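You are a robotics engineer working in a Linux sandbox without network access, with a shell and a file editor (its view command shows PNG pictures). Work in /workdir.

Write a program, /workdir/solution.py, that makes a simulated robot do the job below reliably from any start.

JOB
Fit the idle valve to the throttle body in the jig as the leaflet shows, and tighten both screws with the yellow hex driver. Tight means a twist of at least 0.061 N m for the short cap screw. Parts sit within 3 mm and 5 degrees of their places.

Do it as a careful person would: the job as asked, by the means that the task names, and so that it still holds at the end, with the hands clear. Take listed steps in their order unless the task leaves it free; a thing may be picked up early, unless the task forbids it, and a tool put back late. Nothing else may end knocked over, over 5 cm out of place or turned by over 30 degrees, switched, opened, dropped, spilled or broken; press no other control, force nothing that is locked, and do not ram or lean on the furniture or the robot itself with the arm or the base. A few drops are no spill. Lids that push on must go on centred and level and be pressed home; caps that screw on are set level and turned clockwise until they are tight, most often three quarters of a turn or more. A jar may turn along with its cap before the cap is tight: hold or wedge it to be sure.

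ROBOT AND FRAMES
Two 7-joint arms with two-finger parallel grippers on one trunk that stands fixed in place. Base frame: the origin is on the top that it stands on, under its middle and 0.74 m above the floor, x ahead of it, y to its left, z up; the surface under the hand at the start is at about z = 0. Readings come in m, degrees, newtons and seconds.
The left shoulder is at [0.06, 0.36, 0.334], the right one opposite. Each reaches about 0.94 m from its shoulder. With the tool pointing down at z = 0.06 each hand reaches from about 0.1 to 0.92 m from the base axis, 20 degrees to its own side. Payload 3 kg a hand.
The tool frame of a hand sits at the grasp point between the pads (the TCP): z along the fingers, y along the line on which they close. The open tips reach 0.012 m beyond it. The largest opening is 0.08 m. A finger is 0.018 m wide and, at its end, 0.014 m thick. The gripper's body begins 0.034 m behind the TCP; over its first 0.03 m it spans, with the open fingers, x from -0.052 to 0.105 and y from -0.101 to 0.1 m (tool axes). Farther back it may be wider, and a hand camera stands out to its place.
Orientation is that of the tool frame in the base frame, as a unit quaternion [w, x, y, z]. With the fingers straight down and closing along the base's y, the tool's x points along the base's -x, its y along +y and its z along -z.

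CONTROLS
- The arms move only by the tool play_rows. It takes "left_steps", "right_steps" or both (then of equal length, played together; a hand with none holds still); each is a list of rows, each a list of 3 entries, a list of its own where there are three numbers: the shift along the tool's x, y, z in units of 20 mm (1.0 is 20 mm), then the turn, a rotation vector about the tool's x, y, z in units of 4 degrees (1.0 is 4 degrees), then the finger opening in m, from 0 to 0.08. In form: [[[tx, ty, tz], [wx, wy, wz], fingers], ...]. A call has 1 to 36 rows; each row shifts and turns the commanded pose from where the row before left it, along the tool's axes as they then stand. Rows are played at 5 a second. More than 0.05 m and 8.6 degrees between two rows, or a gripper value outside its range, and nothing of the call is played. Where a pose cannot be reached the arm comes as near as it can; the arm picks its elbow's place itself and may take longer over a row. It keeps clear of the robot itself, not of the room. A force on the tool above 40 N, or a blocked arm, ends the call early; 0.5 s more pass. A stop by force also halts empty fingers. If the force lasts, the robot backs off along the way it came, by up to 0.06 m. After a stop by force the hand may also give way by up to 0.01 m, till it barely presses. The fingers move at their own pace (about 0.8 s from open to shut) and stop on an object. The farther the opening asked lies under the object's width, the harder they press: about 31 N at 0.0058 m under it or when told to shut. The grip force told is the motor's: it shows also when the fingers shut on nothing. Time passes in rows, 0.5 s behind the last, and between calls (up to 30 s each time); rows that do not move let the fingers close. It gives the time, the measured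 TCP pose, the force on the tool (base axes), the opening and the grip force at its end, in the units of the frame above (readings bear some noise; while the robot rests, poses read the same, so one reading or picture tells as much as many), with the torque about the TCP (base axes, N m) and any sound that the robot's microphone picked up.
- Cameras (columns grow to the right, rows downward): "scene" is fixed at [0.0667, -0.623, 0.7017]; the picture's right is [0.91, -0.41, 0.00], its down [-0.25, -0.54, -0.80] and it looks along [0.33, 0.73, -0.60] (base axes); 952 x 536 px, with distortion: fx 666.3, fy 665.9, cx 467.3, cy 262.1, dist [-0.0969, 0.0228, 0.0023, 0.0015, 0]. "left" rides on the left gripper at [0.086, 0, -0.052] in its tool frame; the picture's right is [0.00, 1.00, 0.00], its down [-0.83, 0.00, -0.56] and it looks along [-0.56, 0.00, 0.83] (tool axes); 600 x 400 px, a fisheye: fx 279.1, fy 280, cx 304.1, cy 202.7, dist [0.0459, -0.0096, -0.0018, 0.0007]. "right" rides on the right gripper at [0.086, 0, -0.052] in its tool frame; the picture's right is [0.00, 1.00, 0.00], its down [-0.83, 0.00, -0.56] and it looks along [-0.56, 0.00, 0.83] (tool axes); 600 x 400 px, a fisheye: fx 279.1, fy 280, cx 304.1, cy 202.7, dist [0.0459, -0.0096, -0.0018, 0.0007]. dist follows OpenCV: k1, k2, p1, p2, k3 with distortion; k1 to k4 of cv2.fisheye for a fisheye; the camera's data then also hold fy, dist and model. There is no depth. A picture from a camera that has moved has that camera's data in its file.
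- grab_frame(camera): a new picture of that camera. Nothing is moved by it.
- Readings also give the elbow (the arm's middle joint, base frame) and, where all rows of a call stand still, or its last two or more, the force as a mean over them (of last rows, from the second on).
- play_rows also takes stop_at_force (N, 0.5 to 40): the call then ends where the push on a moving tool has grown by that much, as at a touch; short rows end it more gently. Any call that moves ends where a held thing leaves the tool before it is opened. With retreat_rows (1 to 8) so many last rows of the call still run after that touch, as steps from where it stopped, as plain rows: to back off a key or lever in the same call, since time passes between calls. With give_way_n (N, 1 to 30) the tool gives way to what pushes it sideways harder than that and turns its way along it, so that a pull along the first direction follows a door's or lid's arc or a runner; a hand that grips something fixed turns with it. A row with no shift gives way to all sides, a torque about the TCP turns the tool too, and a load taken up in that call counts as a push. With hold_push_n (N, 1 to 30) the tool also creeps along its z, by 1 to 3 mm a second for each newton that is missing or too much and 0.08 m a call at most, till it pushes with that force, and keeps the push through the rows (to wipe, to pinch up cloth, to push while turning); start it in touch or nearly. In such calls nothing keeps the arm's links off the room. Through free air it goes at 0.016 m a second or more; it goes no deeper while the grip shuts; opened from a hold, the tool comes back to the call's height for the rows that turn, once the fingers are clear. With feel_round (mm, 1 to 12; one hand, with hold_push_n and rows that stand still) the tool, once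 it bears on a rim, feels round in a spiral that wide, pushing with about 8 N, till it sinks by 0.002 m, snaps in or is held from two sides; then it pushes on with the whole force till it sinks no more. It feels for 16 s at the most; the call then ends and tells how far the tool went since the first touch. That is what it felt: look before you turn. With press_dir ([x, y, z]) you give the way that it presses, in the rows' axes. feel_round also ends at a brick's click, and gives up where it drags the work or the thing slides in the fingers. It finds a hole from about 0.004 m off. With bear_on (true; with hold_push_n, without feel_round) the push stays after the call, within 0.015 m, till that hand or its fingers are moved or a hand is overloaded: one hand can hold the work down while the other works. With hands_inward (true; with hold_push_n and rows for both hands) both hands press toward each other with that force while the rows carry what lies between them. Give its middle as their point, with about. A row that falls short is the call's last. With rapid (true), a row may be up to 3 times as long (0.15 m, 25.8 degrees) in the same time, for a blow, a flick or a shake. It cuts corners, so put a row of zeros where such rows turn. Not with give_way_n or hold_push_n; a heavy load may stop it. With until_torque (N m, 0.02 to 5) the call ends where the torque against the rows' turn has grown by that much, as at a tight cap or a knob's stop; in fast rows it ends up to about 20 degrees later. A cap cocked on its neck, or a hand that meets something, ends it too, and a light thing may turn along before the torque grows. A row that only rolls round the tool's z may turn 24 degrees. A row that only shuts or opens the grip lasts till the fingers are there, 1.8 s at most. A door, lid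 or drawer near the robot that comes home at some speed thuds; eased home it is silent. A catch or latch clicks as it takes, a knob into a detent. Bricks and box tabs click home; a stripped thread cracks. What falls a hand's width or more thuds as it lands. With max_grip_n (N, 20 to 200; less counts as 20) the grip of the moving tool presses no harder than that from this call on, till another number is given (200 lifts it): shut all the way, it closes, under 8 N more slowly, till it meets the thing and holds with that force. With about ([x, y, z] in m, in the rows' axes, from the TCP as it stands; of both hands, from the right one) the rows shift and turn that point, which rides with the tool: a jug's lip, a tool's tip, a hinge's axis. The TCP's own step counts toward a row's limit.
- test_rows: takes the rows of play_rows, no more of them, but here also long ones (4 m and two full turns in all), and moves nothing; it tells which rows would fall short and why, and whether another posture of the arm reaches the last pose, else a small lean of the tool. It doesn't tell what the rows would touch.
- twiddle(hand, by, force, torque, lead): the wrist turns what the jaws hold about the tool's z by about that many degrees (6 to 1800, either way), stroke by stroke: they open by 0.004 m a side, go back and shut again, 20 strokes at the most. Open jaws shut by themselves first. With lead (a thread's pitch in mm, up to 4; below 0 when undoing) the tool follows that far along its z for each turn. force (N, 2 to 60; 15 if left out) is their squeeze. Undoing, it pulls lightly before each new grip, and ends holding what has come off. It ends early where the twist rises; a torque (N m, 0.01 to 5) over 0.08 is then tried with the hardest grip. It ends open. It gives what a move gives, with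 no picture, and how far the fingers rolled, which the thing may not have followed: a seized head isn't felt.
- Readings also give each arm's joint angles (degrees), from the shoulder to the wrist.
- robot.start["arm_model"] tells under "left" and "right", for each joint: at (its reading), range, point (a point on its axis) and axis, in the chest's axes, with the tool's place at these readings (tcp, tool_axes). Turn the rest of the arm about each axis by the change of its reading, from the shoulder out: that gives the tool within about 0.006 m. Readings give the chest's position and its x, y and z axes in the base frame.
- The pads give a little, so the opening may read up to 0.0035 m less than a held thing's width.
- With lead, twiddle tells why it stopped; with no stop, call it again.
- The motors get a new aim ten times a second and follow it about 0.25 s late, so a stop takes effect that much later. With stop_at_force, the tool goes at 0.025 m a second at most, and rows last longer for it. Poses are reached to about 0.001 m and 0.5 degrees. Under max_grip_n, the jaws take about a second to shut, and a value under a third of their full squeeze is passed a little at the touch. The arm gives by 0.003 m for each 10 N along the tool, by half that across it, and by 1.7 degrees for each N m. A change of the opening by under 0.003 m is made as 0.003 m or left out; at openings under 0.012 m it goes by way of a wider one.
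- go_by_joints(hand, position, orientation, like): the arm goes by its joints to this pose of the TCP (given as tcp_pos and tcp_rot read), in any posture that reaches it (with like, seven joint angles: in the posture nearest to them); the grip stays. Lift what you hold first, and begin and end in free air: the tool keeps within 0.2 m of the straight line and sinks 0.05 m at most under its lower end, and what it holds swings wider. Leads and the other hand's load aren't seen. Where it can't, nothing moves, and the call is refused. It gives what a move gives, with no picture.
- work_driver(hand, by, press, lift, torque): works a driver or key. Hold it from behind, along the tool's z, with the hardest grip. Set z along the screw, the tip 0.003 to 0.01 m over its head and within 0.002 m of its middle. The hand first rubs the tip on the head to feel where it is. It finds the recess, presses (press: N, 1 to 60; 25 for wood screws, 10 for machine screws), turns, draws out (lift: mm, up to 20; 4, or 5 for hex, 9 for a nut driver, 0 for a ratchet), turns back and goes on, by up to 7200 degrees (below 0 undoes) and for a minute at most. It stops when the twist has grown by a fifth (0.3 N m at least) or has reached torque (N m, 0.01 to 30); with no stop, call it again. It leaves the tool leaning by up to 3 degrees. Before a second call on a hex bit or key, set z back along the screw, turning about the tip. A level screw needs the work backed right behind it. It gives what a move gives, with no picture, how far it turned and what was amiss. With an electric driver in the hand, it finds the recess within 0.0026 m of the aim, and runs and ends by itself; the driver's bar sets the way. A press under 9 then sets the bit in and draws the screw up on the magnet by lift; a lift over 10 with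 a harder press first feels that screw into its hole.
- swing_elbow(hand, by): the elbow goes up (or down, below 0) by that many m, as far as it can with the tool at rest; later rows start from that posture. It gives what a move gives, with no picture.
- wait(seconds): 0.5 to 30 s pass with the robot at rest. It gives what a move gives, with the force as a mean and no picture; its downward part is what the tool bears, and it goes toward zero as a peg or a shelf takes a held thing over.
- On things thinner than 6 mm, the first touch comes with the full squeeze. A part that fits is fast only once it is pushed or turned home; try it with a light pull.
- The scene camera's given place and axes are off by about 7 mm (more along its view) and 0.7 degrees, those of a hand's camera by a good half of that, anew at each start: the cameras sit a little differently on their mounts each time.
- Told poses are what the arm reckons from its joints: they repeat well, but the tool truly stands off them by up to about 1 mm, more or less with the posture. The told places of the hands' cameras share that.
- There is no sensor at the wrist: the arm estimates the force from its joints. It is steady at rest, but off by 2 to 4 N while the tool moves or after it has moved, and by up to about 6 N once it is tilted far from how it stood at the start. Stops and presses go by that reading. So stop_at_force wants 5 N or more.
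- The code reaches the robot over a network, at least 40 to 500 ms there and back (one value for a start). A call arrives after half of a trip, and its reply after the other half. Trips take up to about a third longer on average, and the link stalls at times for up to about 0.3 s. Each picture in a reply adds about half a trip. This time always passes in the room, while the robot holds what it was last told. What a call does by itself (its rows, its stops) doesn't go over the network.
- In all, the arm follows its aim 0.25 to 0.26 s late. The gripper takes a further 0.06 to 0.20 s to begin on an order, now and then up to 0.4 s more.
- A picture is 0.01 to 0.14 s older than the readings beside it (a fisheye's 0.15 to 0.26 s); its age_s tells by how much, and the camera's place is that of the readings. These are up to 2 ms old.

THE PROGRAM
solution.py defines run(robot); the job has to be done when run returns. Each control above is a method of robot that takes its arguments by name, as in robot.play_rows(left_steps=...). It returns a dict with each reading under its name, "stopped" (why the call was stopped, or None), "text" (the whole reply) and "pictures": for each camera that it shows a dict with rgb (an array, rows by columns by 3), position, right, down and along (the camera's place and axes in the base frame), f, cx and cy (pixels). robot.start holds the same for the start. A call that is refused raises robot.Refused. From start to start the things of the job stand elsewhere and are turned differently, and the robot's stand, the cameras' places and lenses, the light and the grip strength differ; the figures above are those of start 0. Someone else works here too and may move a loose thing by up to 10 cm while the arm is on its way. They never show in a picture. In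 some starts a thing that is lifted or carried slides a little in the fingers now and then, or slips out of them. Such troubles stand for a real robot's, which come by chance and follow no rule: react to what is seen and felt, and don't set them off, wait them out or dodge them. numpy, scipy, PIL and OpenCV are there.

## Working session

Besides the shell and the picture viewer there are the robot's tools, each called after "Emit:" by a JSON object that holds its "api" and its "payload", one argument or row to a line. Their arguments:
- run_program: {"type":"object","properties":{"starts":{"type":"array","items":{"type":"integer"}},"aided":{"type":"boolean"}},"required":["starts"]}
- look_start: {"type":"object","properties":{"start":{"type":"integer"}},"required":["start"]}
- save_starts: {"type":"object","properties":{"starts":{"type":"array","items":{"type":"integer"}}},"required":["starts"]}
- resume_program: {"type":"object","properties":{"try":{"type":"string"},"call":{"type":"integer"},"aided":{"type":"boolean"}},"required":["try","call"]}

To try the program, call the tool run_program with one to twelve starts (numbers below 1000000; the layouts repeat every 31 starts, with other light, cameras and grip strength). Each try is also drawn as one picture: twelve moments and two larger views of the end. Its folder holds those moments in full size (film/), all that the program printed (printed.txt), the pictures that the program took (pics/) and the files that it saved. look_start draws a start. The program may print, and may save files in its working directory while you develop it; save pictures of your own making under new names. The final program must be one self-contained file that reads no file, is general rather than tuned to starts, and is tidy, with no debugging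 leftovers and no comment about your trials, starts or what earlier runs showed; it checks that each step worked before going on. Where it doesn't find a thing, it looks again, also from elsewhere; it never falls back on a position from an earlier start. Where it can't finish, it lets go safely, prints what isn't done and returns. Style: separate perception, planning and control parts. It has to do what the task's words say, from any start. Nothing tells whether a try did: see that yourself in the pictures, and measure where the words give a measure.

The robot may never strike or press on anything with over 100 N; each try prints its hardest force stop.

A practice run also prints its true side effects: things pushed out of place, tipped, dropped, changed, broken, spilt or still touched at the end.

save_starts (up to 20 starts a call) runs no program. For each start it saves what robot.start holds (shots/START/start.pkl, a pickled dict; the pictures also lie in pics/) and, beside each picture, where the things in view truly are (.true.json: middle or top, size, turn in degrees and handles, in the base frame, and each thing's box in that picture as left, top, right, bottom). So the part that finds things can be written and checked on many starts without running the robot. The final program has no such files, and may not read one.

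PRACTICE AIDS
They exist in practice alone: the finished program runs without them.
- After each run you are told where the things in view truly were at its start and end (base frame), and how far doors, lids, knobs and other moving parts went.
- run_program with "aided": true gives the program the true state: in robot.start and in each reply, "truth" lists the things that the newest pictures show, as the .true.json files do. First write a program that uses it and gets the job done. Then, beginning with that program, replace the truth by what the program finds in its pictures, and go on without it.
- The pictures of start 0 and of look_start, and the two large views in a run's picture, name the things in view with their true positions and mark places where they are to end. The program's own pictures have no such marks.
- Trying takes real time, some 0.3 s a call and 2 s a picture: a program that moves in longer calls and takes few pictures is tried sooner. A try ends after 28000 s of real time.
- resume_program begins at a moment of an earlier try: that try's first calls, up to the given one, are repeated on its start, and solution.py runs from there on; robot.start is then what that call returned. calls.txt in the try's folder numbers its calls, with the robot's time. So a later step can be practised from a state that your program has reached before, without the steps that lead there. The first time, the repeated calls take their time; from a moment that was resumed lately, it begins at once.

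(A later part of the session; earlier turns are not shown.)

```bash
cd /workdir; cat src/e_control.py
```

```text
# ======================================================================================
# Control
# ======================================================================================

class Setback(Exception):
    """A step did not go as planned. It may be tried again."""


class Refusal(Setback):
    """The robot would not take a call, and nothing has moved."""


class Impasse(Exception):
    """A step cannot be done, and trying it again will not help."""


class Link:
    """The line to the robot. It keeps the newest readings."""

    def __init__(self, robot):
        self.robot, self.readings = robot, robot.start

    def call(self, control, **arguments):
        try:
            self.readings = getattr(self.robot, control)(**arguments)
        except self.robot.Refused as refusal:
            raise Refusal(f"{control} was refused: {refusal}") from refusal
        return self.readings["stopped"] or ""

    def picture(self, camera):
        return self.robot.grab_frame(camera=camera)["pictures"][camera]


class Arm:
    """Moves one arm. Small steps vanish in the readings' noise, so it keeps the commanded pose itself."""

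    ROWS_PER_CALL = 36

    def __init__(self, link, side):
        self.link, self.side = link, side
        self.aim = self.pose
        self.opening = min(self.gap, WIDE_OPEN)
        self.load = None

    def _reading(self, name):
        return np.array(self.link.readings[f"{self.side}_{name}"])

    @property
    def pose(self):
        return frame(Rotation.from_quat(np.roll(self._reading("tcp_rot"), -1)).as_matrix(), self._reading("tcp_pos"))

    @property
    def gap(self):
        return float(self._reading("finger_gap"))

    @property
    def twisting(self):
        """The torque that resists a clockwise turn about the tool's z."""
        return -self._reading("wrist_torque") @ self.pose[:3, 2]

    @property
    def hand(self):
        return Hand(self.side, np.radians(self._reading("joint angles")), self.gap, self.load)

    @property
    def held(self):
        return self.load.at(self.pose @ self.load.pose)

    def holding(self, pose):
        """The tool's pose at which the held part is at pose."""
        return pose @ inverse(self.load.pose)

    def _judge(self, stopped):
        """Raise for the stops that were not asked for."""
        if "left the tool" in stopped:
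            self.aim, self.load = self.pose, None
            raise Setback("it slipped out of the fingers")
        if stopped and "asked" not in stopped:
            self.aim = self.pose
            raise Setback(stopped)

    def hop(self, pose, posture):
        """Go to a pose by a straight joint move."""
        stopped = self.link.call("go_by_joints", hand=self.side, position=pose[:3, 3].tolist(),
                                 orientation=np.roll(Rotation.from_matrix(pose[:3, :3]).as_quat(), 1).tolist(),
                                 like=np.degrees(posture).tolist())
        self.aim = pose
        self._judge(stopped)

    def _row(self, goal):
        """The row that takes the aim to goal, rounded as the robot rounds it."""
        change = difference(self.aim, goal)
        move, spin = np.round(change[:3], 4), np.round(np.degrees(change[3:]), 2)
        self.aim = self.aim @ twist(np.r_[move, np.radians(spin)])
        return [(move / 0.02).tolist(), (spin / 4).tolist(), self.opening]

    def _rows(self, goal, pace):
        start = self.aim
        change = difference(start, goal)
        count = int(max(np.linalg.norm(change[:3]) / pace, np.degrees(np.linalg.norm(change[3:])) / 6)) + 1
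        return [self._row(start @ twist(change * k / count)) for k in range(1, count + 1)]

    def _pause(self, rows):
        return [[[0, 0, 0], [0, 0, 0], self.opening]] * rows

    def _play(self, rows, **options):
        for first in range(0, len(rows), self.ROWS_PER_CALL):
            steps = {f"{self.side}_steps": rows[first:first + self.ROWS_PER_CALL]}
            stopped = self.link.call("play_rows", **steps, **options)
            self._judge(stopped)
            if stopped:
                return True
        return False

    def _check_arrival(self):
        if apart(self.pose, self.aim) > 6 * MM:
            self.aim = self.pose
            raise Setback(f"the {self.side} hand fell short of its aim")

    def move(self, *poses, pace=0.015):
        """Go through the poses in straight lines, by so many metres a row, and come to rest."""
        self._play([row for pose in poses for row in self._rows(pose, pace) + self._pause(1)])
        self._check_arrival()

    def feel(self, goal, force=6, pace=MM):
        """Go slowly toward goal till something is met. Gives the distance that was left."""
        start = self.aim
        way = unit(goal[:3, 3] - start[:3, 3] - 1e-9 * Z)
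        if self._play(self._rows(goal, pace) + self._pause(1), stop_at_force=force):
            self.aim = shift(way * (way @ (self.pose[:3, 3] - start[:3, 3]))) @ start
        return way @ (goal[:3, 3] - self.pose[:3, 3])

    def grip(self, opening):
        self.opening = float(opening)
        self._play(self._pause(1))

    def rise_to(self, height):
        if height > self.aim[2, 3]:
            self.move(raised(self.aim, height - self.aim[2, 3]))

    def roll(self, degrees, **options):
        """Turn the tool clockwise about its z, through the held part's lower end. Tells whether a torque ended it."""
        count, point = int(abs(degrees) / 20) + 1, self.load.pose[:3, 3].round(4)
        step = round(degrees / count, 2)
        self.aim = self.aim @ shift(point) @ turn(Z, step * count) @ shift(-point)
        stopped = self._play([[[0, 0, 0], [0, 0, step / 4], self.opening]] * count, about=point.tolist(), **options)
        if options:
            self.aim = self.pose if stopped else raised(self.aim, self.pose[2, 3] - self.aim[2, 3])
        return stopped


class Scene:
    """What is known to be where."""

    def __init__(self):
        self.fixtures = []      # the jig and the holders
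        self.others = []        # the leaflet and the driver in its stand
        self.loose = []         # parts as they were last seen lying about, the surest first
        self.fitted = []
        self.unknown = [LOW_AIR]

    @property
    def bench(self):
        return self.fixtures[0].pose

    @property
    def solid(self):
        return self.fixtures + self.others + self.fitted + self.loose

    def forget(self, part):
        """Strike out what was thought to be at a part's place."""
        for things in (self.others, self.loose, self.fitted):
            things[:] = [thing for thing in things
                         if thing.name != part.name or np.linalg.norm(thing.middle - part.middle) > 0.012]


class Crew:
    """Both arms, led round all that is known. One works while the other is parked or looks on."""

    def __init__(self, link, scene):
        self.link, self.scene, self.planner = link, scene, Planner(link.readings)
        self.arms = {side: Arm(link, side) for side in SIDES}
        self.trunk = [MAST] + [chain.pedestal for chain in self.planner.chains.values()]
        self.rests = {}
        for side, way in zip(SIDES, (1, -1)):
            poses = np.array([[aligned(-Z, (0.3, 0.52 * way, 0.38), heading(yaw))] for yaw in (150, 180, 210)])
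            self.rests[side] = self.planner.choose(self.arms[side].hand, poses, np.zeros(3), self.trunk + [LOW_AIR])

    def other(self, side):
        return self.arms[SIDES[side == "left"]]

    def parked(self, side):
        return apart(self.arms[side].pose, self.rests[side].poses[0]) < 0.01

    def obstacles(self, side, alone=False):
        """All that an arm has to keep clear of, now or once the other one is parked."""
        other = self.other(side).hand
        if alone:
            other = replace(other, posture=self.rests[other.side].posture)
        return [TABLE] + self.trunk + self.scene.solid + self.scene.unknown + self.planner.bulk(other)

    def nearest(self, point):
        """The arms, the one that is better placed for that point first."""
        return sorted(self.arms.values(), key=lambda arm: 0.12 * self.parked(arm.side)
                      + np.linalg.norm(point - self.planner.chains[arm.side].points[1]))

    def travel(self, choice):
        """Take an arm to the first of the chosen poses. If the robot refuses a way, another is tried."""
        arm, chain = self.arms[choice.side], self.planner.chains[choice.side]
        for attempt in range(4):
            route = self.planner.route(arm.hand, choice.posture, self.obstacles(arm.side), detour=attempt > 0)
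            if route is None:
                break
            with contextlib.suppress(Refusal):
                for posture in self.planner.hops(arm.side, arm.hand.posture, route)[:-1]:
                    arm.hop(chain.tools(posture)[0], posture)
                arm.hop(choice.poses[0], choice.posture)
                return
        raise Setback(f"there is no free way for the {arm.side} arm")

    def park(self, side):
        if not self.parked(side):
            self.travel(self.rests[side])

    def park_both(self):
        for side in ("right", "left", "right"):
            with contextlib.suppress(Setback):
                self.park(side)

    def go_alone(self, choice):
        self.park(self.other(choice.side).side)
        self.travel(choice)
```

```bash
cd /workdir; sed -n 1,330p src/f_job.py
```

```text
# ======================================================================================
# The job: finding the parts
# ======================================================================================

def around(point, radius):
    """A point and four more round it: what a picture of something there has to show."""
    return point + np.array([0 * X, X, -X, Y, -Y]) * radius


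def bearing(point, toward):
    return np.degrees(np.arctan2(*(toward - point)[1::-1]))


class Scout:
    """Takes the hands' cameras to where they see things, and enters in the scene what they show."""

    COUNTS = ((PLATE, 1), (MOTOR, 1), (SLIDE, 1), (SCREW, 2))
    CONVINCING = {"slide": 0.33, "motor": 0.25, "plate": 0.3, "screw": 0.19, "driver": 0.25}
    SEATED = 0.27

    def __init__(self, crew):
        self.crew, self.scene, self.planner = crew, crew.scene, crew.planner
        self.mounts = {side: np.eye(4) for side in SIDES}
        self.surveys = 0
        self.backdrop = None    # what the watching camera saw before the held part came into its view

    def snap(self, arm):
        screens = [fingers(round(arm.gap, 3)).at(arm.pose), *self.crew.trunk,
                   *self.planner.bulk(replace(self.crew.other(arm.side).hand, load=None))]
        return View(self.crew.link.picture(arm.side), arm.side, self.mounts[arm.side], screens)

    def look(self, points, distance, slant, bearings=(), arms=None):
        """A list with one view of the points, or with none if no arm gets a sight of them."""
        target = points.mean(0)
        screens = [thing for thing in self.scene.solid if thing.name == "jig" or thing.distance(points, 1).min() > MM]
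        for arm in arms or self.crew.nearest(target):
            choice = self.planner.viewpoint(arm.hand, points, *eyes_round(target, distance, slant, bearings),
                                            self.crew.obstacles(arm.side, alone=True), screens + self.crew.trunk)
            if choice:
                self.crew.go_alone(choice)
                return [self.snap(arm)]
        return []

    def look_twice(self, points, distance=0.14, slant=35):
        views = self.look(points, distance, slant)
        if not views:
            raise Setback("no camera gets a sight of it")
        first = bearing(points.mean(0), views[0].eye)
        return views + self.look(points, distance, slant, (first - 95, first + 95))

    def _overview(self):
        """Views of the whole table from above, each time from other places."""
        views, stray = [], 0.04 * min(self.surveys, 1) * heading(130 * self.surveys)
        self.surveys += 1
        for arm, ys in zip(self.crew.arms.values(), ((0.25, 0.12, 0.0), (-0.42, -0.3, -0.18))):
            for y, rolls in zip(ys, ((0, 180), (90, -90), (0, 180))):
                eye = np.array([0.27, y, 0.41]) + stray
                poses = np.array([looking(eye, eye * [1, 1, 0] + 0.03 * X, roll) for roll in rolls])
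                things = self.crew.obstacles(arm.side, alone=True)
                costs = np.where(self.planner.hand_room(poses, arm.gap, things, fine=False) > 5 * MM, 0, np.inf)
                choice = self.planner.choose(arm.hand, poses[:, None], costs, things)
                if choice:
                    self.crew.go_alone(choice)
                    views.append(self.snap(arm))
        return views

    def _round_the_jig(self):
        top = around(apply(self.scene.bench, 0.107 * Z), 0.022)
        return [view for arm, way in zip(self.crew.arms.values(), (1, -1))
                for distance, slant, toward in ((0.14, 25, 180), (0.14, 40, 90), (0.22, 45, -120), (0.14, 30, 0))
                for view in self.look(top, distance, slant, [toward * way], [arm])]

    def _low_sweep(self):
        """Closer views of the jig's base and, if that was tried before, of the whole table."""
        spots = [(apply(self.scene.bench, 0.075 * heading(way) + 0.02 * Z), [way]) for way in range(0, 360, 90)]
        if self.surveys > 2:
            spots += [(spot, []) for spot in grid((0.17, 0.42), np.arange(-0.55, 0.45, 0.19), [0.005])
                      if min(thing.distance(spot[None], 1)[0] for thing in self.scene.solid) > 0]
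        return [view for spot, ways in spots for view in self.look(around(spot, 0.01), 0.2, 20, ways)]

    def _calibrate(self, views, spans):
        for side, change in calibrate(views, self.scene.fixtures, self.scene.others, spans).items():
            self.mounts[side] = self.mounts[side] @ change

    def find_fixtures(self):
        """Find the jig, the holders and the leaflet, and learn how the cameras sit on their mounts."""
        scene = self.scene
        scene.fixtures, scene.others, scene.unknown = [], [], [LOW_AIR]
        self.mounts = {side: np.eye(4) for side in SIDES}
        views = self._overview()
        (score, bench), (other_score, leaflet) = (match_footprint(views, [JIG, HOLDERS], [0]),
                                                  match_footprint(views, [LEAFLET], range(-44, 45, 2)))
        if score < 0.5 or other_score < 0.3:
            raise Setback("the jig or the leaflet was not seen")
        leaflet = LEAFLET.at(leaflet)
        scene.fixtures, scene.others = [JIG.at(bench), HOLDERS.at(bench)], [leaflet]
        self._calibrate(views, (10, 8, 6, 4, 3))
        scene.others.append(DRIVER.at(scene.bench @ STAND))
        scene.unknown = [Thing("low air", [box((100, 1000), (-900, 900), (0, 75))])]
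        views += self._round_the_jig()
        self._calibrate(views, (16, 14, 12, 10, 8, 6, 5, 4, 3))
        for side in SIDES:
            if agreement([view for view in views if view.side == side], scene.fixtures[0], scene.others) < 0.4:
                raise Setback(f"the {side} camera's pictures do not fit the jig")
        adjust(views, [leaflet], scene.fixtures, [Slack([leaflet], (20, 20, 0), (0, 0, 4))], (8, 5, 3, 2))
        scene.others = [leaflet, DRIVER.at(scene.bench @ STAND)]
        self._take_stock(views)
        scene.unknown = []

    def _take_stock(self, views):
        """Enter as loose what looks most like the parts that are not yet in their seats."""
        scene = self.scene
        scene.loose = []
        for view in views:
            view.mark_steel(scene.fixtures + scene.others)
        for model, count in ((DRIVER, 1), *self.COUNTS):
            count -= sum(thing.name == model.name for thing in scene.others + scene.fitted)
            if count > 0:
                spots = suspects(model, views, scene.fixtures, scene.solid, (0.35, -0.1), (0.33, 0.6))[0]
                found = [examine(model, spot, views, scene.fixtures, scene.solid) for spot in spots[:4 * count + 2]]
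                for score, part in sorted(found, key=lambda entry: -entry[0])[:count + 2 * (model is SCREW)]:
                    fresh = all(np.linalg.norm(part.middle - thing.middle) > 8 * MM for thing in scene.loose)
                    if fresh and score > 0.4 * self.CONVINCING[model.name]:
                        scene.loose.append(part)

    def find(self, model):
        """A part of this kind that lies about, as seen from close by."""
        for search in range(4):
            if search:
                print(f"Looking for the {model.name} again.")
                self._take_stock(self._overview() + self._low_sweep())
            for guess in [thing for thing in self.scene.loose if thing.name == model.name]:
                part = self._inspect(model, guess)
                if part:
                    return part
        raise Impasse(f"the {model.name} was not found")

    def _inspect(self, model, guess):
        scene = self.scene
        try:
            views = self.look_twice(around(guess.middle, 4 * MM), 0.2 if model is DRIVER else 0.14)
        finally:
            scene.forget(guess)
        screens = [thing for thing in scene.solid if thing.name != model.name or thing in scene.fitted]
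        for view in views:
            view.mark_steel(scene.fixtures + scene.others)
        spots = suspects(model, views, scene.fixtures, screens, guess.middle[:2], (0.03, 0.03))[0][:3]
        spots = [*spots, np.r_[guess.middle[:2], floor_under(guess.middle[None], scene.fixtures)]]
        score, part = max((examine(model, spot, views, scene.fixtures, screens) for spot in spots), key=lambda entry: entry[0])
        if score < self.CONVINCING[model.name]:
            return None
        scene.forget(part)
        scene.loose.insert(0, part)
        if model is SLIDE:
            part.pose = self._hole_up(part, views, screens)
        return part

    def _hole_up(self, slide, views, screens):
        """The slide's pose with its z toward the end that has the hole."""
        toward = bearing(0 * Z, slide.pose[:3, 2])
        for way in (toward, toward + 180, toward + 90):
            if abs(hole_seen(slide, views, screens)) < 0.12:
                slant = 60 if abs(slide.pose[2, 2]) < 0.5 else 15
                views = views + self.look(around(slide.middle, 4 * MM), 0.14, slant, [way])
        vote = hole_seen(slide, views, screens)
        if not vote:
            raise Setback("neither end of the slide was seen")
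        return slide.pose if vote > 0 else slide.pose @ shift(SLIDE.bounds[1][2] * Z) @ turn(X, 180)

    def last_look(self, arm, part):
        """How far a part lies from where it was thought to be, seen by the hand that is about to take it."""
        views, screens = [self.snap(arm)], [thing for thing in self.scene.solid if thing is not part]
        views[0].mark_steel(self.scene.fixtures)
        if views[0].sees(part.shell(3 * MM), screens).mean() < 0.5:
            return 0 * Z
        steps = np.arange(-3, 3.1, 0.5) * MM
        seen = best_match([part], views, screens, grid(steps, steps, [0]))[0]
        adjust(views, [seen], screens, [Slack([seen], 1.5, 1)], (3, 2))
        if likeness(seen, views, screens)[0] < 0.6 * self.CONVINCING[part.name]:
            self.scene.forget(part)
            raise Setback(f"the {part.name} is no longer there")
        return (seen.middle - part.middle) * [1, 1, 0]

    def at_seat(self, model, seat):
        """The part as it is in its seat or stuck just over it, or None."""
        scene, part = self.scene, model.at(seat.pose)
        if model is SLIDE:
            views = self.look_twice(around(seat.axis(seat.mouth + MM), 4 * MM), slant=15)
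            register(views, scene.fixtures, scene.fitted, scene.others)
            return part if slide_in_bore(part, views) else None
        scene.forget(part)
        target = seat.axis(seat.mouth + 8 * MM)
        scene.loose.append(part)
        try:
            views = self.look_twice(around(target, 2 * MM), 0.2 if model is DRIVER else 0.14, 45)
        finally:
            scene.loose.remove(part)
        part, score = find_seated(part, seat.mouth - seat.pose[2, 3], views, scene.fixtures, scene.fitted, scene.others)
        return part if score > self.SEATED else None

    def post_watcher(self, arm, target, poses):
        """Bring the other camera to where it sees the target across the line of sight of the arm's own."""
        watcher, there = self.crew.other(arm.side), arm.holding(shift(target) @ frame(arm.held.pose[:3, :3]))
        eyes, costs = eyes_round(target, 0.14, 66)
        sights = unit(eyes - target)
        costs += 4 * (sights @ unit(apply(there, CAMERA[:3, 3]) - target)) ** 2 + 1.5 * (1 - np.abs(sights @ there[:3, 1]))
        choice = self.planner.viewpoint(watcher.hand, around(target, 4 * MM), eyes, costs,
                                        self.crew.obstacles(watcher.side) + self.planner.sweep(arm.hand, poses),
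                                        self.scene.solid + self.planner.sweep(arm.hand, [there]))
        self.backdrop = None
        if choice:
            with contextlib.suppress(Setback):
                self.crew.travel(choice)
                self.crew.link.call("wait", seconds=0.5)
                self.backdrop = self.snap(watcher)

    def gauge(self, arm, doubt=1.2):
        """Measure the held part against the fixtures, and enter how it sits in the hand."""
        scene = self.scene
        views = [self.snap(arm)]
        if self.backdrop:
            views.append(self.snap(self.crew.other(arm.side)))
            views[1].subtract(self.backdrop)
        held, score = find_held(arm.held, arm.pose, views, scene.fixtures, scene.fitted, scene.others, doubt)
        if score > 0.2:
            arm.load = held.at(inverse(arm.pose) @ held.pose)


# ======================================================================================
# The job: fitting the parts
# ======================================================================================

ATTEMPTS = 10
HOVER = 0.012           # how far over its seat's mouth a held part is measured


def ring(radius, count=6, first=0):
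    """Level shifts round a circle."""
    return [radius * MM * heading(first + 360 * k / count) for k in range(count)]


class Fitter:
    """Takes parts from where they lie to their seats."""

    def __init__(self, crew, scout):
        self.crew, self.scout, self.scene, self.planner = crew, scout, crew.scene, crew.planner
        self.picked = None      # the tool's pose at the last pick
        self.stand = None       # the driver's seat

    def install(self, model, seats, tried=None):
        """Get a part of this kind into one of the seats. It may already be in the one that was tried."""
        for _ in range(ATTEMPTS):
            try:
                part = tried and self.scout.at_seat(model, tried)
                if part and tried.holds(part):
                    return tried.home(part)
                if part:
                    print(f"The {model.name} is not home in its seat.")
                    self.scene.loose.insert(0, part)
                tried, part = None, part or self.scout.find(model)
                plan = self.plan(part, NECKS[model.name], seats) or self._plan_to_free(part)
                arm = self.pick(part, plan)
                seat, way = self.choose_seat(arm, plan.seats)
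                tried = seat if seat.guided else None
                self.place(arm, seat, way)
            except Setback as setback:
                print(f"Setback with the {model.name}: {setback}")
                self.recover()
        raise Impasse(f"the {model.name} could not be put in its seat")

    def _obstacles(self, arm, part):
        return [thing for thing in self.crew.obstacles(arm.side, alone=True) if thing is not part]

    def plan(self, part, necks, seats):
        line = apply(part.pose, np.outer(np.linspace(0, part.bounds[1][2], 5), Z))
        floors = set(floor_under(line, self.scene.fixtures))
        plans = [self.planner.transfer(arm.hand, part, necks, floors, seats, self._obstacles(arm, part))
                 for arm in self.crew.arms.values()]
        return min(filter(None, plans), key=lambda plan: plan.cost, default=None)

    def _plan_to_free(self, part):
        """A plan that lays a part on the open table, because it cannot be fitted from the way it lies."""
        arms = self.crew.nearest(part.middle)
        things = self._obstacles(arms[0], part)
        if part.pose[2, 2] < -0.9:
            lying = part.at(part.pose @ turn(Y, 90))
            plan = self.plan(part, NECKS[part.name], spare_seats(lying, arms[0].side, things, range(0, 360, 180)))
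        else:
            picks = self.planner.rough_picks(part, floor_under(part.middle[None], self.scene.fixtures)[0], things)
            plans = [self.planner.rescue(arm.hand, part, picks, self._obstacles(arm, part)) for arm in arms]
            plan = min(filter(None, plans), key=lambda plan: plan.cost, default=None)
        if not plan:
            self.scene.forget(part)
            raise Setback("no hand gets at it")
        print(f"Moving the {part.name} to the open table first.")
        return plan

    def pick(self, part, plan):
        arm, (above, end) = self.crew.arms[plan.pick.side], plan.pick.poses
        arm.grip(plan.opening)
        self.crew.go_alone(plan.pick)
        try:
            arm.feel(raised(end, 0.035), force=10, pace=5 * MM)
            end = shift(0.7 * self.scout.last_look(arm, part)) @ end
            arm.move(raised(end, 0.03))
            arm.feel(raised(end, 0.012), force=8, pace=4 * MM)
            if arm.feel(end, force=8, pace=2 * MM) > 1.8 * MM:
                raise Setback("the fingers met something on their way down")
            arm.grip(0)
            if not plan.widths[0] < arm.gap < plan.widths[1]:
                gap = arm.gap
                arm.grip(plan.opening)
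                raise Setback(f"the fingers closed to {gap / MM:.1f} mm")
            self.picked, arm.load = end, part.at(plan.grip)
            self.scene.forget(part)
            arm.move(raised(end, 0.02), pace=5 * MM)
        finally:
            arm.rise_to(above[2, 3])
        if arm.gap < plan.widths[0] - MM:
            raise Setback("it has shifted in the fingers")
        return arm

    def choose_seat(self, arm, seats):
        placing = self.planner.placing(arm.hand, arm.load.pose, arm.gap + MM, seats, self._obstacles(arm, None))
        if not placing:
            raise Setback("the hand does not get to the seat")
        return placing

    def place(self, arm, seat, way):
        self.crew.go_alone(way)
```

```bash
cd /workdir; sed -n 330,640p src/f_job.py; cat w/devtail.py
```

```text
        self.crew.go_alone(way)
        try:
            if seat.guided:
                self.scout.post_watcher(arm, seat.axis(seat.mouth + HOVER), way.poses)
                self._insert(arm, seat)
            else:
                arm.feel(raised(way.poses[1], 0.015), pace=5 * MM)
                arm.feel(way.poses[1])
                self.scene.loose.insert(0, arm.held)
            arm.load = None
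            arm.grip(min(max(arm.gap + MM + RELEASE, 0.014), WIDE_OPEN))
            arm.move(raised(arm.aim, 0.015), pace=4 * MM)
        finally:
            arm.rise_to(way.poses[0][2, 3])

    def _insert(self, arm, seat):
        """Line the held part up by sight and lower it by touch; where it catches, lift it and try just beside."""
        def holding_at(point):
            return arm.holding(frame(seat.pose[:3, :3], point))

        hover = seat.mouth + HOVER
        for doubt, nudges in ((1.2, ring(0, 2)), (1.0, ring(0, 1) + ring(1.1)), (1.0, ring(0, 1) + ring(2.2, 10))):
            arm.feel(holding_at(seat.axis(hover)), force=8, pace=4 * MM)
            self.scout.gauge(arm, doubt)
            release = seat.release(arm.load.pose)[2, 3]
            if self.planner.hand_room([holding_at(seat.axis(release + MM))], arm.gap, self.scene.solid)[0] < 0:
                raise Setback("it has shifted too far in the fingers")
            arm.move(holding_at(seat.axis(arm.held.pose[2, 3])), pace=2 * MM)
            caught, pressing = seat.mouth + MM, 2 * MM if release < seat.pose[2, 3] + 0.1 * MM else 0
            for nudge in nudges:
                arm.feel(holding_at(seat.axis(caught) + 2 * MM * Z + nudge), force=8, pace=3 * MM)
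                arm.feel(raised(arm.aim, release - pressing - arm.held.pose[2, 3]))
                caught = arm.held.pose[2, 3]
                if caught < release + 1.8 * MM:
                    return
                arm.move(raised(arm.aim, 2 * MM))
            arm.rise_to(arm.aim[2, 3] + hover - arm.held.pose[2, 3])
        raise Setback("it did not go in")

    def _way_back(self, arm):
        """Where a held thing can be put down: the driver in its stand, a part on the table as it was taken."""
        taken = arm.load.at(self.picked @ arm.load.pose)
        if taken.name != "driver":
            return spare_seats(taken, arm.side, self._obstacles(arm, None))
        if taken.pose[2, 2] < 0.9:
            return [self.stand]
        return [replace(self.stand, pose=aligned(Z, self.stand.pose[:3, 3], taken.pose[:3, 0]), spins=range(1))]

    def recover(self):
        """Put down what is held, and take both hands out of the way."""
        for arm, _ in itertools.product(self.crew.arms.values(), range(3)):
            if arm.load:
                try:
                    self.crew.park(self.crew.other(arm.side).side)
                    self.place(arm, *self.choose_seat(arm, self._way_back(arm)))
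                except Setback as setback:
                    print(f"Setback in putting it down: {setback}")
        self.crew.park_both()
        if any(arm.load for arm in self.crew.arms.values()):
            raise Impasse("what is held could not be put down")


# ======================================================================================
# The job: tightening the screws
# ======================================================================================

class Tightener:
    """Turns a screw with the held driver, stroke by stroke, until it is tight.

    The tool points straight down. Its yaw counts clockwise from where the wrist is wound right back.
    """

    STROKE = 240            # degrees: four flats of the hexagon, so that the key fits again after it
    PLAY = 4                # degrees between the key and the recess
    RECESS = 3 * MM
    STOP_TORQUE, PROOF_TORQUE = 0.3, 0.18

    def __init__(self, fitter, arm, screw):
        self.fitter, self.scout, self.arm, self.screw = fitter, fitter.scout, arm, screw
        self.head = self.seat_on(screw).pose[:3, 3]     # the middle of its top
        self.bias = 0 * X       # by how much the arm's reckoning is off at this place
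        self.wound = None       # the tool's axes at no yaw
        self.nudge, self.yaw = 0 * X, 0     # with which the key last went in

    @staticmethod
    def seat_on(screw):
        top = apply(screw.pose, SCREW.bounds[1][2] * Z)
        return Seat(shift(top), top[2])

    @property
    def depth(self):
        """How far the key's tip is below the top of the head."""
        return self.head[2] - self.arm.held.pose[2, 3]

    def _over_head(self, height, yaw, nudge=0 * X):
        place = self.head + height * Z + nudge - self.bias
        return frame(self.wound, place) @ turn(Z, yaw) @ shift(-self.arm.load.pose[:3, 3])

    def _lifted(self, height):
        """The aim, raised so that the key's tip is at least that far over the head."""
        tip = (self.arm.aim @ self.arm.load.pose)[2, 3]
        return raised(self.arm.aim, max(0, self.head[2] + height - tip))

    def _offset_load(self, vector):
        self.arm.load = self.arm.load.at(inverse(self.arm.pose) @ shift(vector) @ self.arm.held.pose)

    def _gauge(self, doubt=1.2):
        self._offset_load(self.bias)
        self.scout.gauge(self.arm, doubt)
        self._offset_load(-self.bias)
        if angle(self.arm.load.pose[:3, 2], -Z) > 3.5:
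            raise Setback("the driver has swung in the fingers")

    def _line_up(self):
        """Wind the wrist back, and measure the key's tip at two opposite yaws."""
        arm, chain = self.arm, self.fitter.planner.chains[self.arm.side]
        clockwise = np.sign(chain.axes[6] @ chain.tool[:3, 2])
        slack = np.degrees(np.abs(arm.hand.posture[6] - (chain.low if clockwise > 0 else chain.high)[6]))
        self.wound = (aligned(-Z, 0 * Z, arm.aim[:3, 0]) @ turn(Z, -slack))[:3, :3]
        arm.roll(180 - slack)
        turns = [self._over_head(height, yaw) for height in (0.045, -0.01) for yaw in range(0, 360, 45)]
        self.scout.post_watcher(arm, self.head + HOVER * Z, turns)
        arm.feel(self._over_head(HOVER, 180), force=8, pace=4 * MM)
        self._gauge()
        tip = arm.load.pose[:3, 3]
        arm.roll(-180)
        self._gauge()
        self.bias = arm.pose[:3, :3] @ (arm.load.pose[:3, 3] - tip) / 2 * [1, 1, 0]
        self._offset_load(-self.bias)

    def _feel_head(self):
        """Find the head's height by a touch on its rim."""
        outward = 2.6 * MM * unit((self.head - self.fitter.scene.bench[:3, 3]) * [1, 1, 0])
        self.arm.move(self._lifted(4 * MM), self._over_head(4 * MM, self.yaw, outward), pace=3 * MM)
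        if self.arm.feel(raised(self.arm.aim, -11 * MM), force=5) < MM:
            raise Setback("the key did not meet the head")
        self.head[2] -= self.depth

    def _enter(self):
        """Dab the key on the head, a little turned or shifted each time, until it sinks into the recess."""
        for count, nudge in enumerate([self.nudge] + ring(0, 1) + ring(0.9) + ring(0, 1) + ring(1.8, 10)):
            if count in (1, 8):
                self.arm.move(self._lifted(HOVER), pace=4 * MM)
                self._gauge(doubt=1.0)
                self._feel_head()
            for turned in (0, 0, 10, -10, 20, -20, 30)[count > 0:]:
                yaw = (self.yaw + turned + 5 * (count % 2)) % 60
                above = self._over_head(3 * MM, yaw, nudge)
                self.arm.move(self._lifted(3 * MM), above, raised(above, -5.3 * MM), pace=2 * MM)
                if self.depth > 1.2 * MM:
                    self.nudge, self.yaw = 0.7 * nudge, yaw
                    return
        raise Setback("the key found no recess")

    def _proves_tight(self, idle):
        """Turn on by a few degrees, and tell whether the screw stands the torque."""
        for _ in range(6):
            self.arm.roll(3)
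            if self.arm.twisting - idle >= self.PROOF_TORQUE:
                self.arm.roll(-4)
                return True
        return False

    def _stroke(self):
        """Turn the screw by one stroke, and wind back. Tells whether it has come tight instead."""
        arm = self.arm
        idle = arm.twisting
        stopped = arm.roll(self.STROKE + self.PLAY, hold_push_n=5, until_torque=self.STOP_TORQUE)
        if self.depth > self.RECESS + 2.5 * MM:
            raise Setback("the key went down beside the head")
        self.head[2] -= self.depth - self.RECESS * (self.depth > 0.6 * self.RECESS)
        if stopped and self._proves_tight(idle):
            return True
        across, along = arm.aim[:3, 0] @ self.wound[:, 1::-1]
        yaw = (np.degrees(np.arctan2(across, along)) + 10) % 360 - 10
        self.yaw = (yaw - self.PLAY) % 60
        arm.move(self._lifted(4 * MM) @ turn(Z, -3), pace=3 * MM)
        arm.roll(self.yaw - yaw + 3)
        return False

    def tighten(self):
        _, way = self.fitter.choose_seat(self.arm, [self.seat_on(self.screw)])
        self.fitter.crew.go_alone(way)
        try:
            self._line_up()
            self._feel_head()
            for _ in range(24):
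                self._enter()
                if self._stroke():
                    break
            else:
                raise Setback("the screw turns without coming tight")
            if self.head[2] > PLATE_TOP + 7 * MM:
                raise Setback("the screw has stuck with its head above the plate")
        finally:
            self.screw.pose = raised(self.screw.pose, self.head[2] - self.seat_on(self.screw).mouth)
            self.arm.rise_to(way.poses[0][2, 3])


# ======================================================================================
# The job: its steps
# ======================================================================================

class Job:
    STEPS = ["finding the jig", "fitting the slide", "fitting the motor", "fitting the plate", "putting in the screws",
             "tightening the screws", "putting the driver back"]

    def __init__(self, robot):
        self.scene = Scene()
        self.crew = Crew(Link(robot), self.scene)
        self.scout = Scout(self.crew)
        self.fitter = Fitter(self.crew, self.scout)

    def _seat(self, height, mouth, **more):
        return Seat(raised(self.scene.bench, height * MM), mouth * MM, **more)

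    def find_jig(self):
        for _ in range(4):
            try:
                self.crew.park_both()
                self.scout.find_fixtures()
                self.fitter.stand = Seat(self.scene.bench @ STAND, STAND_TOP, spins=range(0, 360, 60))
                return
            except Setback as setback:
                print(f"Setback with the jig: {setback}")
        raise Impasse("the jig was not found")

    def fit_slide(self):
        slide = self.fitter.install(SLIDE, [self._seat(70, BOSS_TOP, brim=BOSS_TOP * MM)])
        self.scene.fitted.append(slide)

    def fit_motor(self):
        self.scene.fitted.append(self.fitter.install(MOTOR, [self._seat(BOSS_TOP - 14.2, BOSS_TOP)]))

    def fit_plate(self):
        seat = self._seat(POST_TOP, BOSS_TOP + 45.6, spins=range(90, 360, 180))
        self.scene.fitted.append(self.fitter.install(PLATE, [seat]))

    def put_in_screws(self):
        seats = [Seat(self.scene.bench @ shift(np.array([0, y, 97.5]) * MM), PLATE_TOP, PLATE_TOP, entry=self.scene.fitted[-1])
                 for y in (-POST_Y, POST_Y)]
        while seats:
            screw = self.fitter.install(SCREW, seats)
            self.scene.fitted.append(screw)
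            seats = [seat for seat in seats if not seat.holds(screw)]

    def _stow_driver(self):
        """The driver as it is seen in its stand. If it is elsewhere, it is put there."""
        driver = self.fitter.install(DRIVER, [self.fitter.stand], tried=self.fitter.stand)
        self.scene.others.append(driver)
        return driver

    def _take_driver(self, screw):
        driver = self._stow_driver()
        plan = self.fitter.plan(driver, [WORKING_GRIP], [Tightener.seat_on(screw)])
        if not plan:
            raise Setback("no hand gets at the driver")
        return self.fitter.pick(driver, plan)

    def tighten_screws(self):
        screws = [part for part in self.scene.fitted if part.name == "screw"]
        for _ in range(ATTEMPTS):
            try:
                arm = next((arm for arm in self.crew.arms.values() if arm.load), None) or self._take_driver(screws[0])
                while screws:
                    Tightener(self.fitter, arm, screws[0]).tighten()
                    screws.pop(0)
                return
            except Setback as setback:
                print(f"Setback with the driver: {setback}")
                self.fitter.recover()
        raise Impasse("a screw could not be tightened")

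    def put_driver_back(self):
        self.fitter.recover()
        self._stow_driver()

    def run(self):
        actions = [self.find_jig, self.fit_slide, self.fit_motor, self.fit_plate, self.put_in_screws,
                   self.tighten_screws, self.put_driver_back]
        for count, action in enumerate(actions):
            try:
                action()
            except Impasse as impasse:
                print(f"Giving up: {impasse}. Not done: {', '.join(self.STEPS[count:])}.")
                break
            print(f"Done: {self.STEPS[count]}.")
        self.crew.park_both()


def run(robot):
    Job(robot).run()


# ---- development logging (not part of the final program) ----
import time as _time, pickle as _pickle, builtins as _b, traceback as _tb
_LOG=open('log.txt','w'); _S=dict(n=0,pic=0,link=None,job=None,views=[])
def L(*a):
    t=_S['link'].readings['t'] if _S['link'] else 0
    _LOG.write('[c%d t%.0f r%.0f] '%(_S['n'],t,_time.time()-_T0)+' '.join(str(x) for x in a)+'\n'); _LOG.flush()
_T0=_time.time()
def print(*a):
    if not str(a[0]).startswith('Done'): _b.print(*[str(x)[:110] for x in a])
    L('PRINT',*a); _S['setbacks']=_S.get('setbacks',0)+str(a[0]).startswith(('Setback','Looking'))
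    if str(a[0]).startswith('Done'): _checkpoint()
def _checkpoint():
    j=_S['job']; _S['done']=_S.get('done',0)+1
    _S.setdefault('checkpoints',[]).append(dict(n=_S['n'],done=_S['done'],mounts={k:v.tolist() for k,v in j.scout.mounts.items()},scene={k:[(t.name,t.pose.tolist()) for t in getattr(j.scene,k)] for k in ('fixtures','others','loose','fitted')}))
np.set_printoptions(precision=2,suppress=True,linewidth=220)
def _p6(T): return np.r_[T[:3,3]*1000,np.degrees(Rotation.from_matrix(T[:3,:3]).as_rotvec())].round(2)
def _rel(T):
    f=_S['job'].scene.fixtures; T=inverse(f[0].pose)@T if f else T
    return '%s ax%s x%.0f'%((T[:3,3]*1000).round(2),np.degrees(T[:3,2]).round(1),np.degrees(np.arctan2(T[1,0],T[0,0])))
def _wrap(owner,name,after):
    old=owner[name] if isinstance(owner,dict) else getattr(owner,name)
    def new(*a,**k):
        t0=_time.time(); r=old(*a,**k)
        try: after(r,_time.time()-t0,*a,**k)
        except Exception: L('LOGERR',_tb.format_exc()[-400:])
        return r
    if isinstance(owner,dict): owner[name]=new
    else: setattr(owner,name,new)
def _call(r,dt,self,control,**k):
    _S['n']+=1; _S['link']=self
    if r and 'asked' not in r: L('STOP',control,r[:300])
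    _S['late']=_time.time()-_T0>_S.get('cap',2600) or _S.get('setbacks',0)>_S.get('most',8)
_wrap(Link,'call',_call)
_oldcall=Link.call
def _capped(self,*a,**k):
    if _S.get('late'): raise SystemError('dev cap')
    return _oldcall(self,*a,**k)
Link.call=_capped
def _sinit(self,*a): Exception.__init__(self,*a); L('  raised',str(a[0])[:200])
Setback.__init__=_sinit
_oldhop=Arm.hop
def _hop(self,pose,posture):
    try: _oldhop(self,pose,posture)
    except Refusal: L('REFUSED',self.side,np.degrees(self.hand.posture).round(1).tolist(),np.degrees(posture).round(1).tolist(),'other',np.degrees(_S['job'].crew.other(self.side).hand.posture).round().tolist(),(self.pose[:3,3]*1000).round(),(pose[:3,3]*1000).round()); raise
Arm.hop=_hop
def _pic(r,dt,self,camera): _S['n']+=1; _S['pic']+=1; _S['last']=r
_wrap(Link,'picture',_pic)
def _snap(v,dt,self,arm):
    v.n=_S['n']; p=dict(_S['last']); p.pop('rgb')
    _S['views'].append(dict(p,n=v.n,side=arm.side,tool=arm.pose,gap=arm.gap,mount=self.mounts[arm.side],other=self.crew.other(arm.side).hand.posture,ogap=self.crew.other(arm.side).gap))
_wrap(Scout,'snap',_snap)
def _tile(v,things,ctr,rad,size=300):
    u=v.project(ctr); r=rad/np.linalg.norm(v.eye-ctr)*279; k=size/2/r
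    im=cv2.warpAffine(v.image,np.array([[-1/k,0,u[0]+r],[0,-1/k,u[1]+r]]),(size,size),flags=cv2.INTER_CUBIC|cv2.WARP_INVERSE_MAP)
    im=np.ascontiguousarray(np.clip(255*(im.clip(0)/215.)**.75,0,255).astype(np.uint8))
    for j,t in enumerate(things):
        for q in (u+r-v.outline(t,[o for o in things if o is not t])[1])*k:
            if np.abs(q).max()<5000: cv2.circle(im,(int(round(q[0])),int(round(q[1]))),1,(255,0,0) if j==0 else (0,255,0),-1)
    cv2.putText(im,'%d%s'%(getattr(v,'n',0),v.side[0]),(3,14),0,.5,(255,255,0)); return im
def _save(tag,views,things,ctr,rad):
    cv2.imwrite('d%04d_%s.jpg'%(_S['n'],tag),np.hstack([_tile(v,things,ctr,rad) for v in views[:3]])[:,:,::-1],[1,88])
def _dump(tag,**k):
    def enc(x):
        if isinstance(x,View): return ('view',x.n,x.pose)
        if isinstance(x,Thing): return ('thing',x.name,x.pose)
        if isinstance(x,(list,tuple)): return [enc(y) for y in x]
        return x
    _S.setdefault('dumps',[]).append(dict({a:enc(b) for a,b in k.items()},tag=tag,n=_S['n']))
def _held(r,dt,held,tool,views,fixtures,fitted,screens,doubt):
    L('held',held.name,'like %.2f'%r[1],'views',len(views),'at',_rel(r[0].pose),'change',_p6(inverse(held.pose)@r[0].pose),'%.1fs'%dt)
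    _save('held_'+held.name,views,[r[0]]+fixtures+fitted,apply(r[0].pose,.006*Z),.04 if held.name!='screw' else .025); _dump('held',backdrop=_S['job'].scout.backdrop,held=held,found=r[0],tool=tool,views=views,things=fixtures+fitted+screens)
_wrap(globals(),'find_held',_held)
def _seated(r,dt,part,rise,views,fixtures,fitted,screens):
    L('seated',part.name,'like %.2f'%r[1],'at',_rel(r[0].pose),'%.1fs'%dt)
    _save('seat_'+part.name,views,[r[0]]+fixtures+fitted,r[0].middle,.04 if part.name!='driver' else .09); _dump('seated',part=part,found=r[0],views=views,things=fixtures+fitted+screens)
_wrap(globals(),'find_seated',_seated)
def _bore(r,dt,slide,views):
    ring=apply(slide.pose,np.column_stack([circle(5.8,corners=24),np.full(24,.0238)]))
    L('in bore',r,[round(float(sample(v.tones['brass'],v.project(ring)).mean()),2) for v in views],'hole %.2f'%hole_seen(slide,views,[])); _save('bore',views,[slide],slide.middle+.012*Z,.03)
_wrap(globals(),'slide_in_bore',_bore)
def _exam(r,dt,model,spot,views,fixtures,screens):
    L('   examine',model.name,'%.2f'%r[0],((r[1].middle-fixtures[0].pose[:3,3])*1000).round(),'tilt %.0f'%angle(r[1].pose[:3,2],Z),len(views)); _S['ev']=views; _S['es']=screens
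_wrap(globals(),'examine',_exam)
def _insp(r,dt,self,model,guess):
    L('inspect',model.name,r and _rel(r.pose),'%.0fs'%dt); _save('insp_'+model.name,_S['ev'],[r or guess],(r or guess).middle,.025+.5*model.bounds[1][2]*(model is not SCREW)); _dump('inspect',guess=guess,found=r,views=_S['ev'],things=_S['es'])
_wrap(Scout,'_inspect',_insp)
_wrap(Scout,'last_look',lambda r,dt,self,arm,part:L('last look',r*1000,'like %.2f'%_S.get('like',0)))
_wrap(globals(),'likeness',lambda r,dt,*a,**k:_S.update(like=float(np.max(r))))
_wrap(globals(),'agreement',lambda r,dt,*a:L('agreement %.2f'%r))
_wrap(globals(),'match_footprint',lambda r,dt,*a:L('footprint %.2f'%r[0],_p6(r[1])))
_wrap(globals(),'hole_seen',lambda r,dt,*a:L('   hole %.2f'%r))
_wrap(Scout,'find_fixtures',lambda r,dt,self:L('bench',_p6(self.scene.bench),'mounts',[_p6(m) for m in self.mounts.values()],'leaflet',_p6(self.scene.others[0].pose),'%.0fs'%dt))
_wrap(Scout,'_take_stock',lambda r,dt,self,views:(L('stock',[(t.name,(t.middle*1000).round().tolist()) for t in self.scene.loose],'%.0fs'%dt),_dump('stock',views=views,things=self.scene.solid)))
def _plan(r,dt,self,part,*a):
    L('plan',part.name,r and (r.pick.side,'cost %.1f'%r.cost,'open %.0f'%(r.opening*1000),'grip',_p6(r.grip)[:3],'lean %.0f'%np.degrees(np.arctan2(-r.grip[0,2],-r.grip[2,2])),'tilt %.0f'%angle(r.pick.poses[1][:3,2],-Z),'pickcost %.1f'%r.pick.cost),'%.0fs'%dt)
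_wrap(Fitter,'plan',_plan); _wrap(Fitter,'_plan_to_free',_plan)
_wrap(Fitter,'choose_seat',lambda r,dt,*a:L('seat',_rel(r[0].pose),'cost %.1f'%r[1].cost,'%.0fs'%dt))
_wrap(Crew,'travel',lambda r,dt,self,c:L('   travel',c.side,(c.poses[0][:3,3]*1000).round(),'cost %.1f'%c.cost,np.degrees(self.arms[c.side].hand.posture).round(),'off %.0f'%np.abs(np.degrees(self.arms[c.side].hand.posture-c.posture)).max(),'%.1fs'%dt))
def _where(a): return ('held '+_rel(a.held.pose) if a.load else 'tcp '+_rel(a.pose))+' err'+str((a.pose[:3,3]-a.aim[:3,3])*1000)+' F'+str(a._reading('contact_force'))+' gap %.1f'%(a.gap*1000)
_wrap(Arm,'feel',lambda r,dt,self,*a,**k:L('  feel left %.1f'%(r*1000),'STOPPED' if self.link.readings['stopped'] else '',_where(self)))
_wrap(Arm,'grip',lambda r,dt,self,o:L('  grip %.1f -> %.1f'%(o*1000,self.gap*1000),self._reading('grip_force')))
_wrap(Arm,'roll',lambda r,dt,self,d,**k:L('  roll %.0f'%d,r,_where(self),'tw %.2f'%self.twisting,'J7 %.0f'%self._reading('joint angles')[6]))
_wrap(Arm,'move',lambda r,dt,self,*p,**k:L('  move',_where(self)) if self.load else None)
_wrap(Tightener,'_enter',lambda r,dt,self:L('entered yaw %.0f'%self.yaw,'nudge',self.nudge*1000,'top %.1f'%(self.head[2]*1000),'depth %.1f'%(self.depth*1000),'%.0fs'%dt))
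_wrap(Tightener,'_line_up',lambda r,dt,self:L('lined up bias',self.bias*1000,'load',_p6(self.arm.load.pose)[:3],'screw',_rel(self.screw.pose)))
_wrap(Tightener,'_feel_head',lambda r,dt,self:L('felt head %.1f'%(self.head[2]*1000)))
_wrap(Tightener,'_proves_tight',lambda r,dt,self,idle:L('proof',r,'idle %.2f'%idle,'head %.1f'%(self.head[2]*1000)))
def run(robot):
    job=_S['job']=Job(robot)
    try: _S.get('main',Job.run)(job)
    except SystemError: _b.print('DEV CAP')
    finally:
        L('END',_tb.format_exc()[-1500:]); _b.print('steps',_S.get('done'),'calls',_S['n'],'pics',_S['pic'],'t %.0f real %.0f'%(job.crew.link.readings['t'],_time.time()-_T0))
        _pickle.dump(dict(views=_S['views'],dumps=_S.get('dumps',[]),checkpoints=_S.get('checkpoints'),start={k:v for k,v in robot.start.items() if k!='pictures'}),open('dev.pkl','wb'))
```

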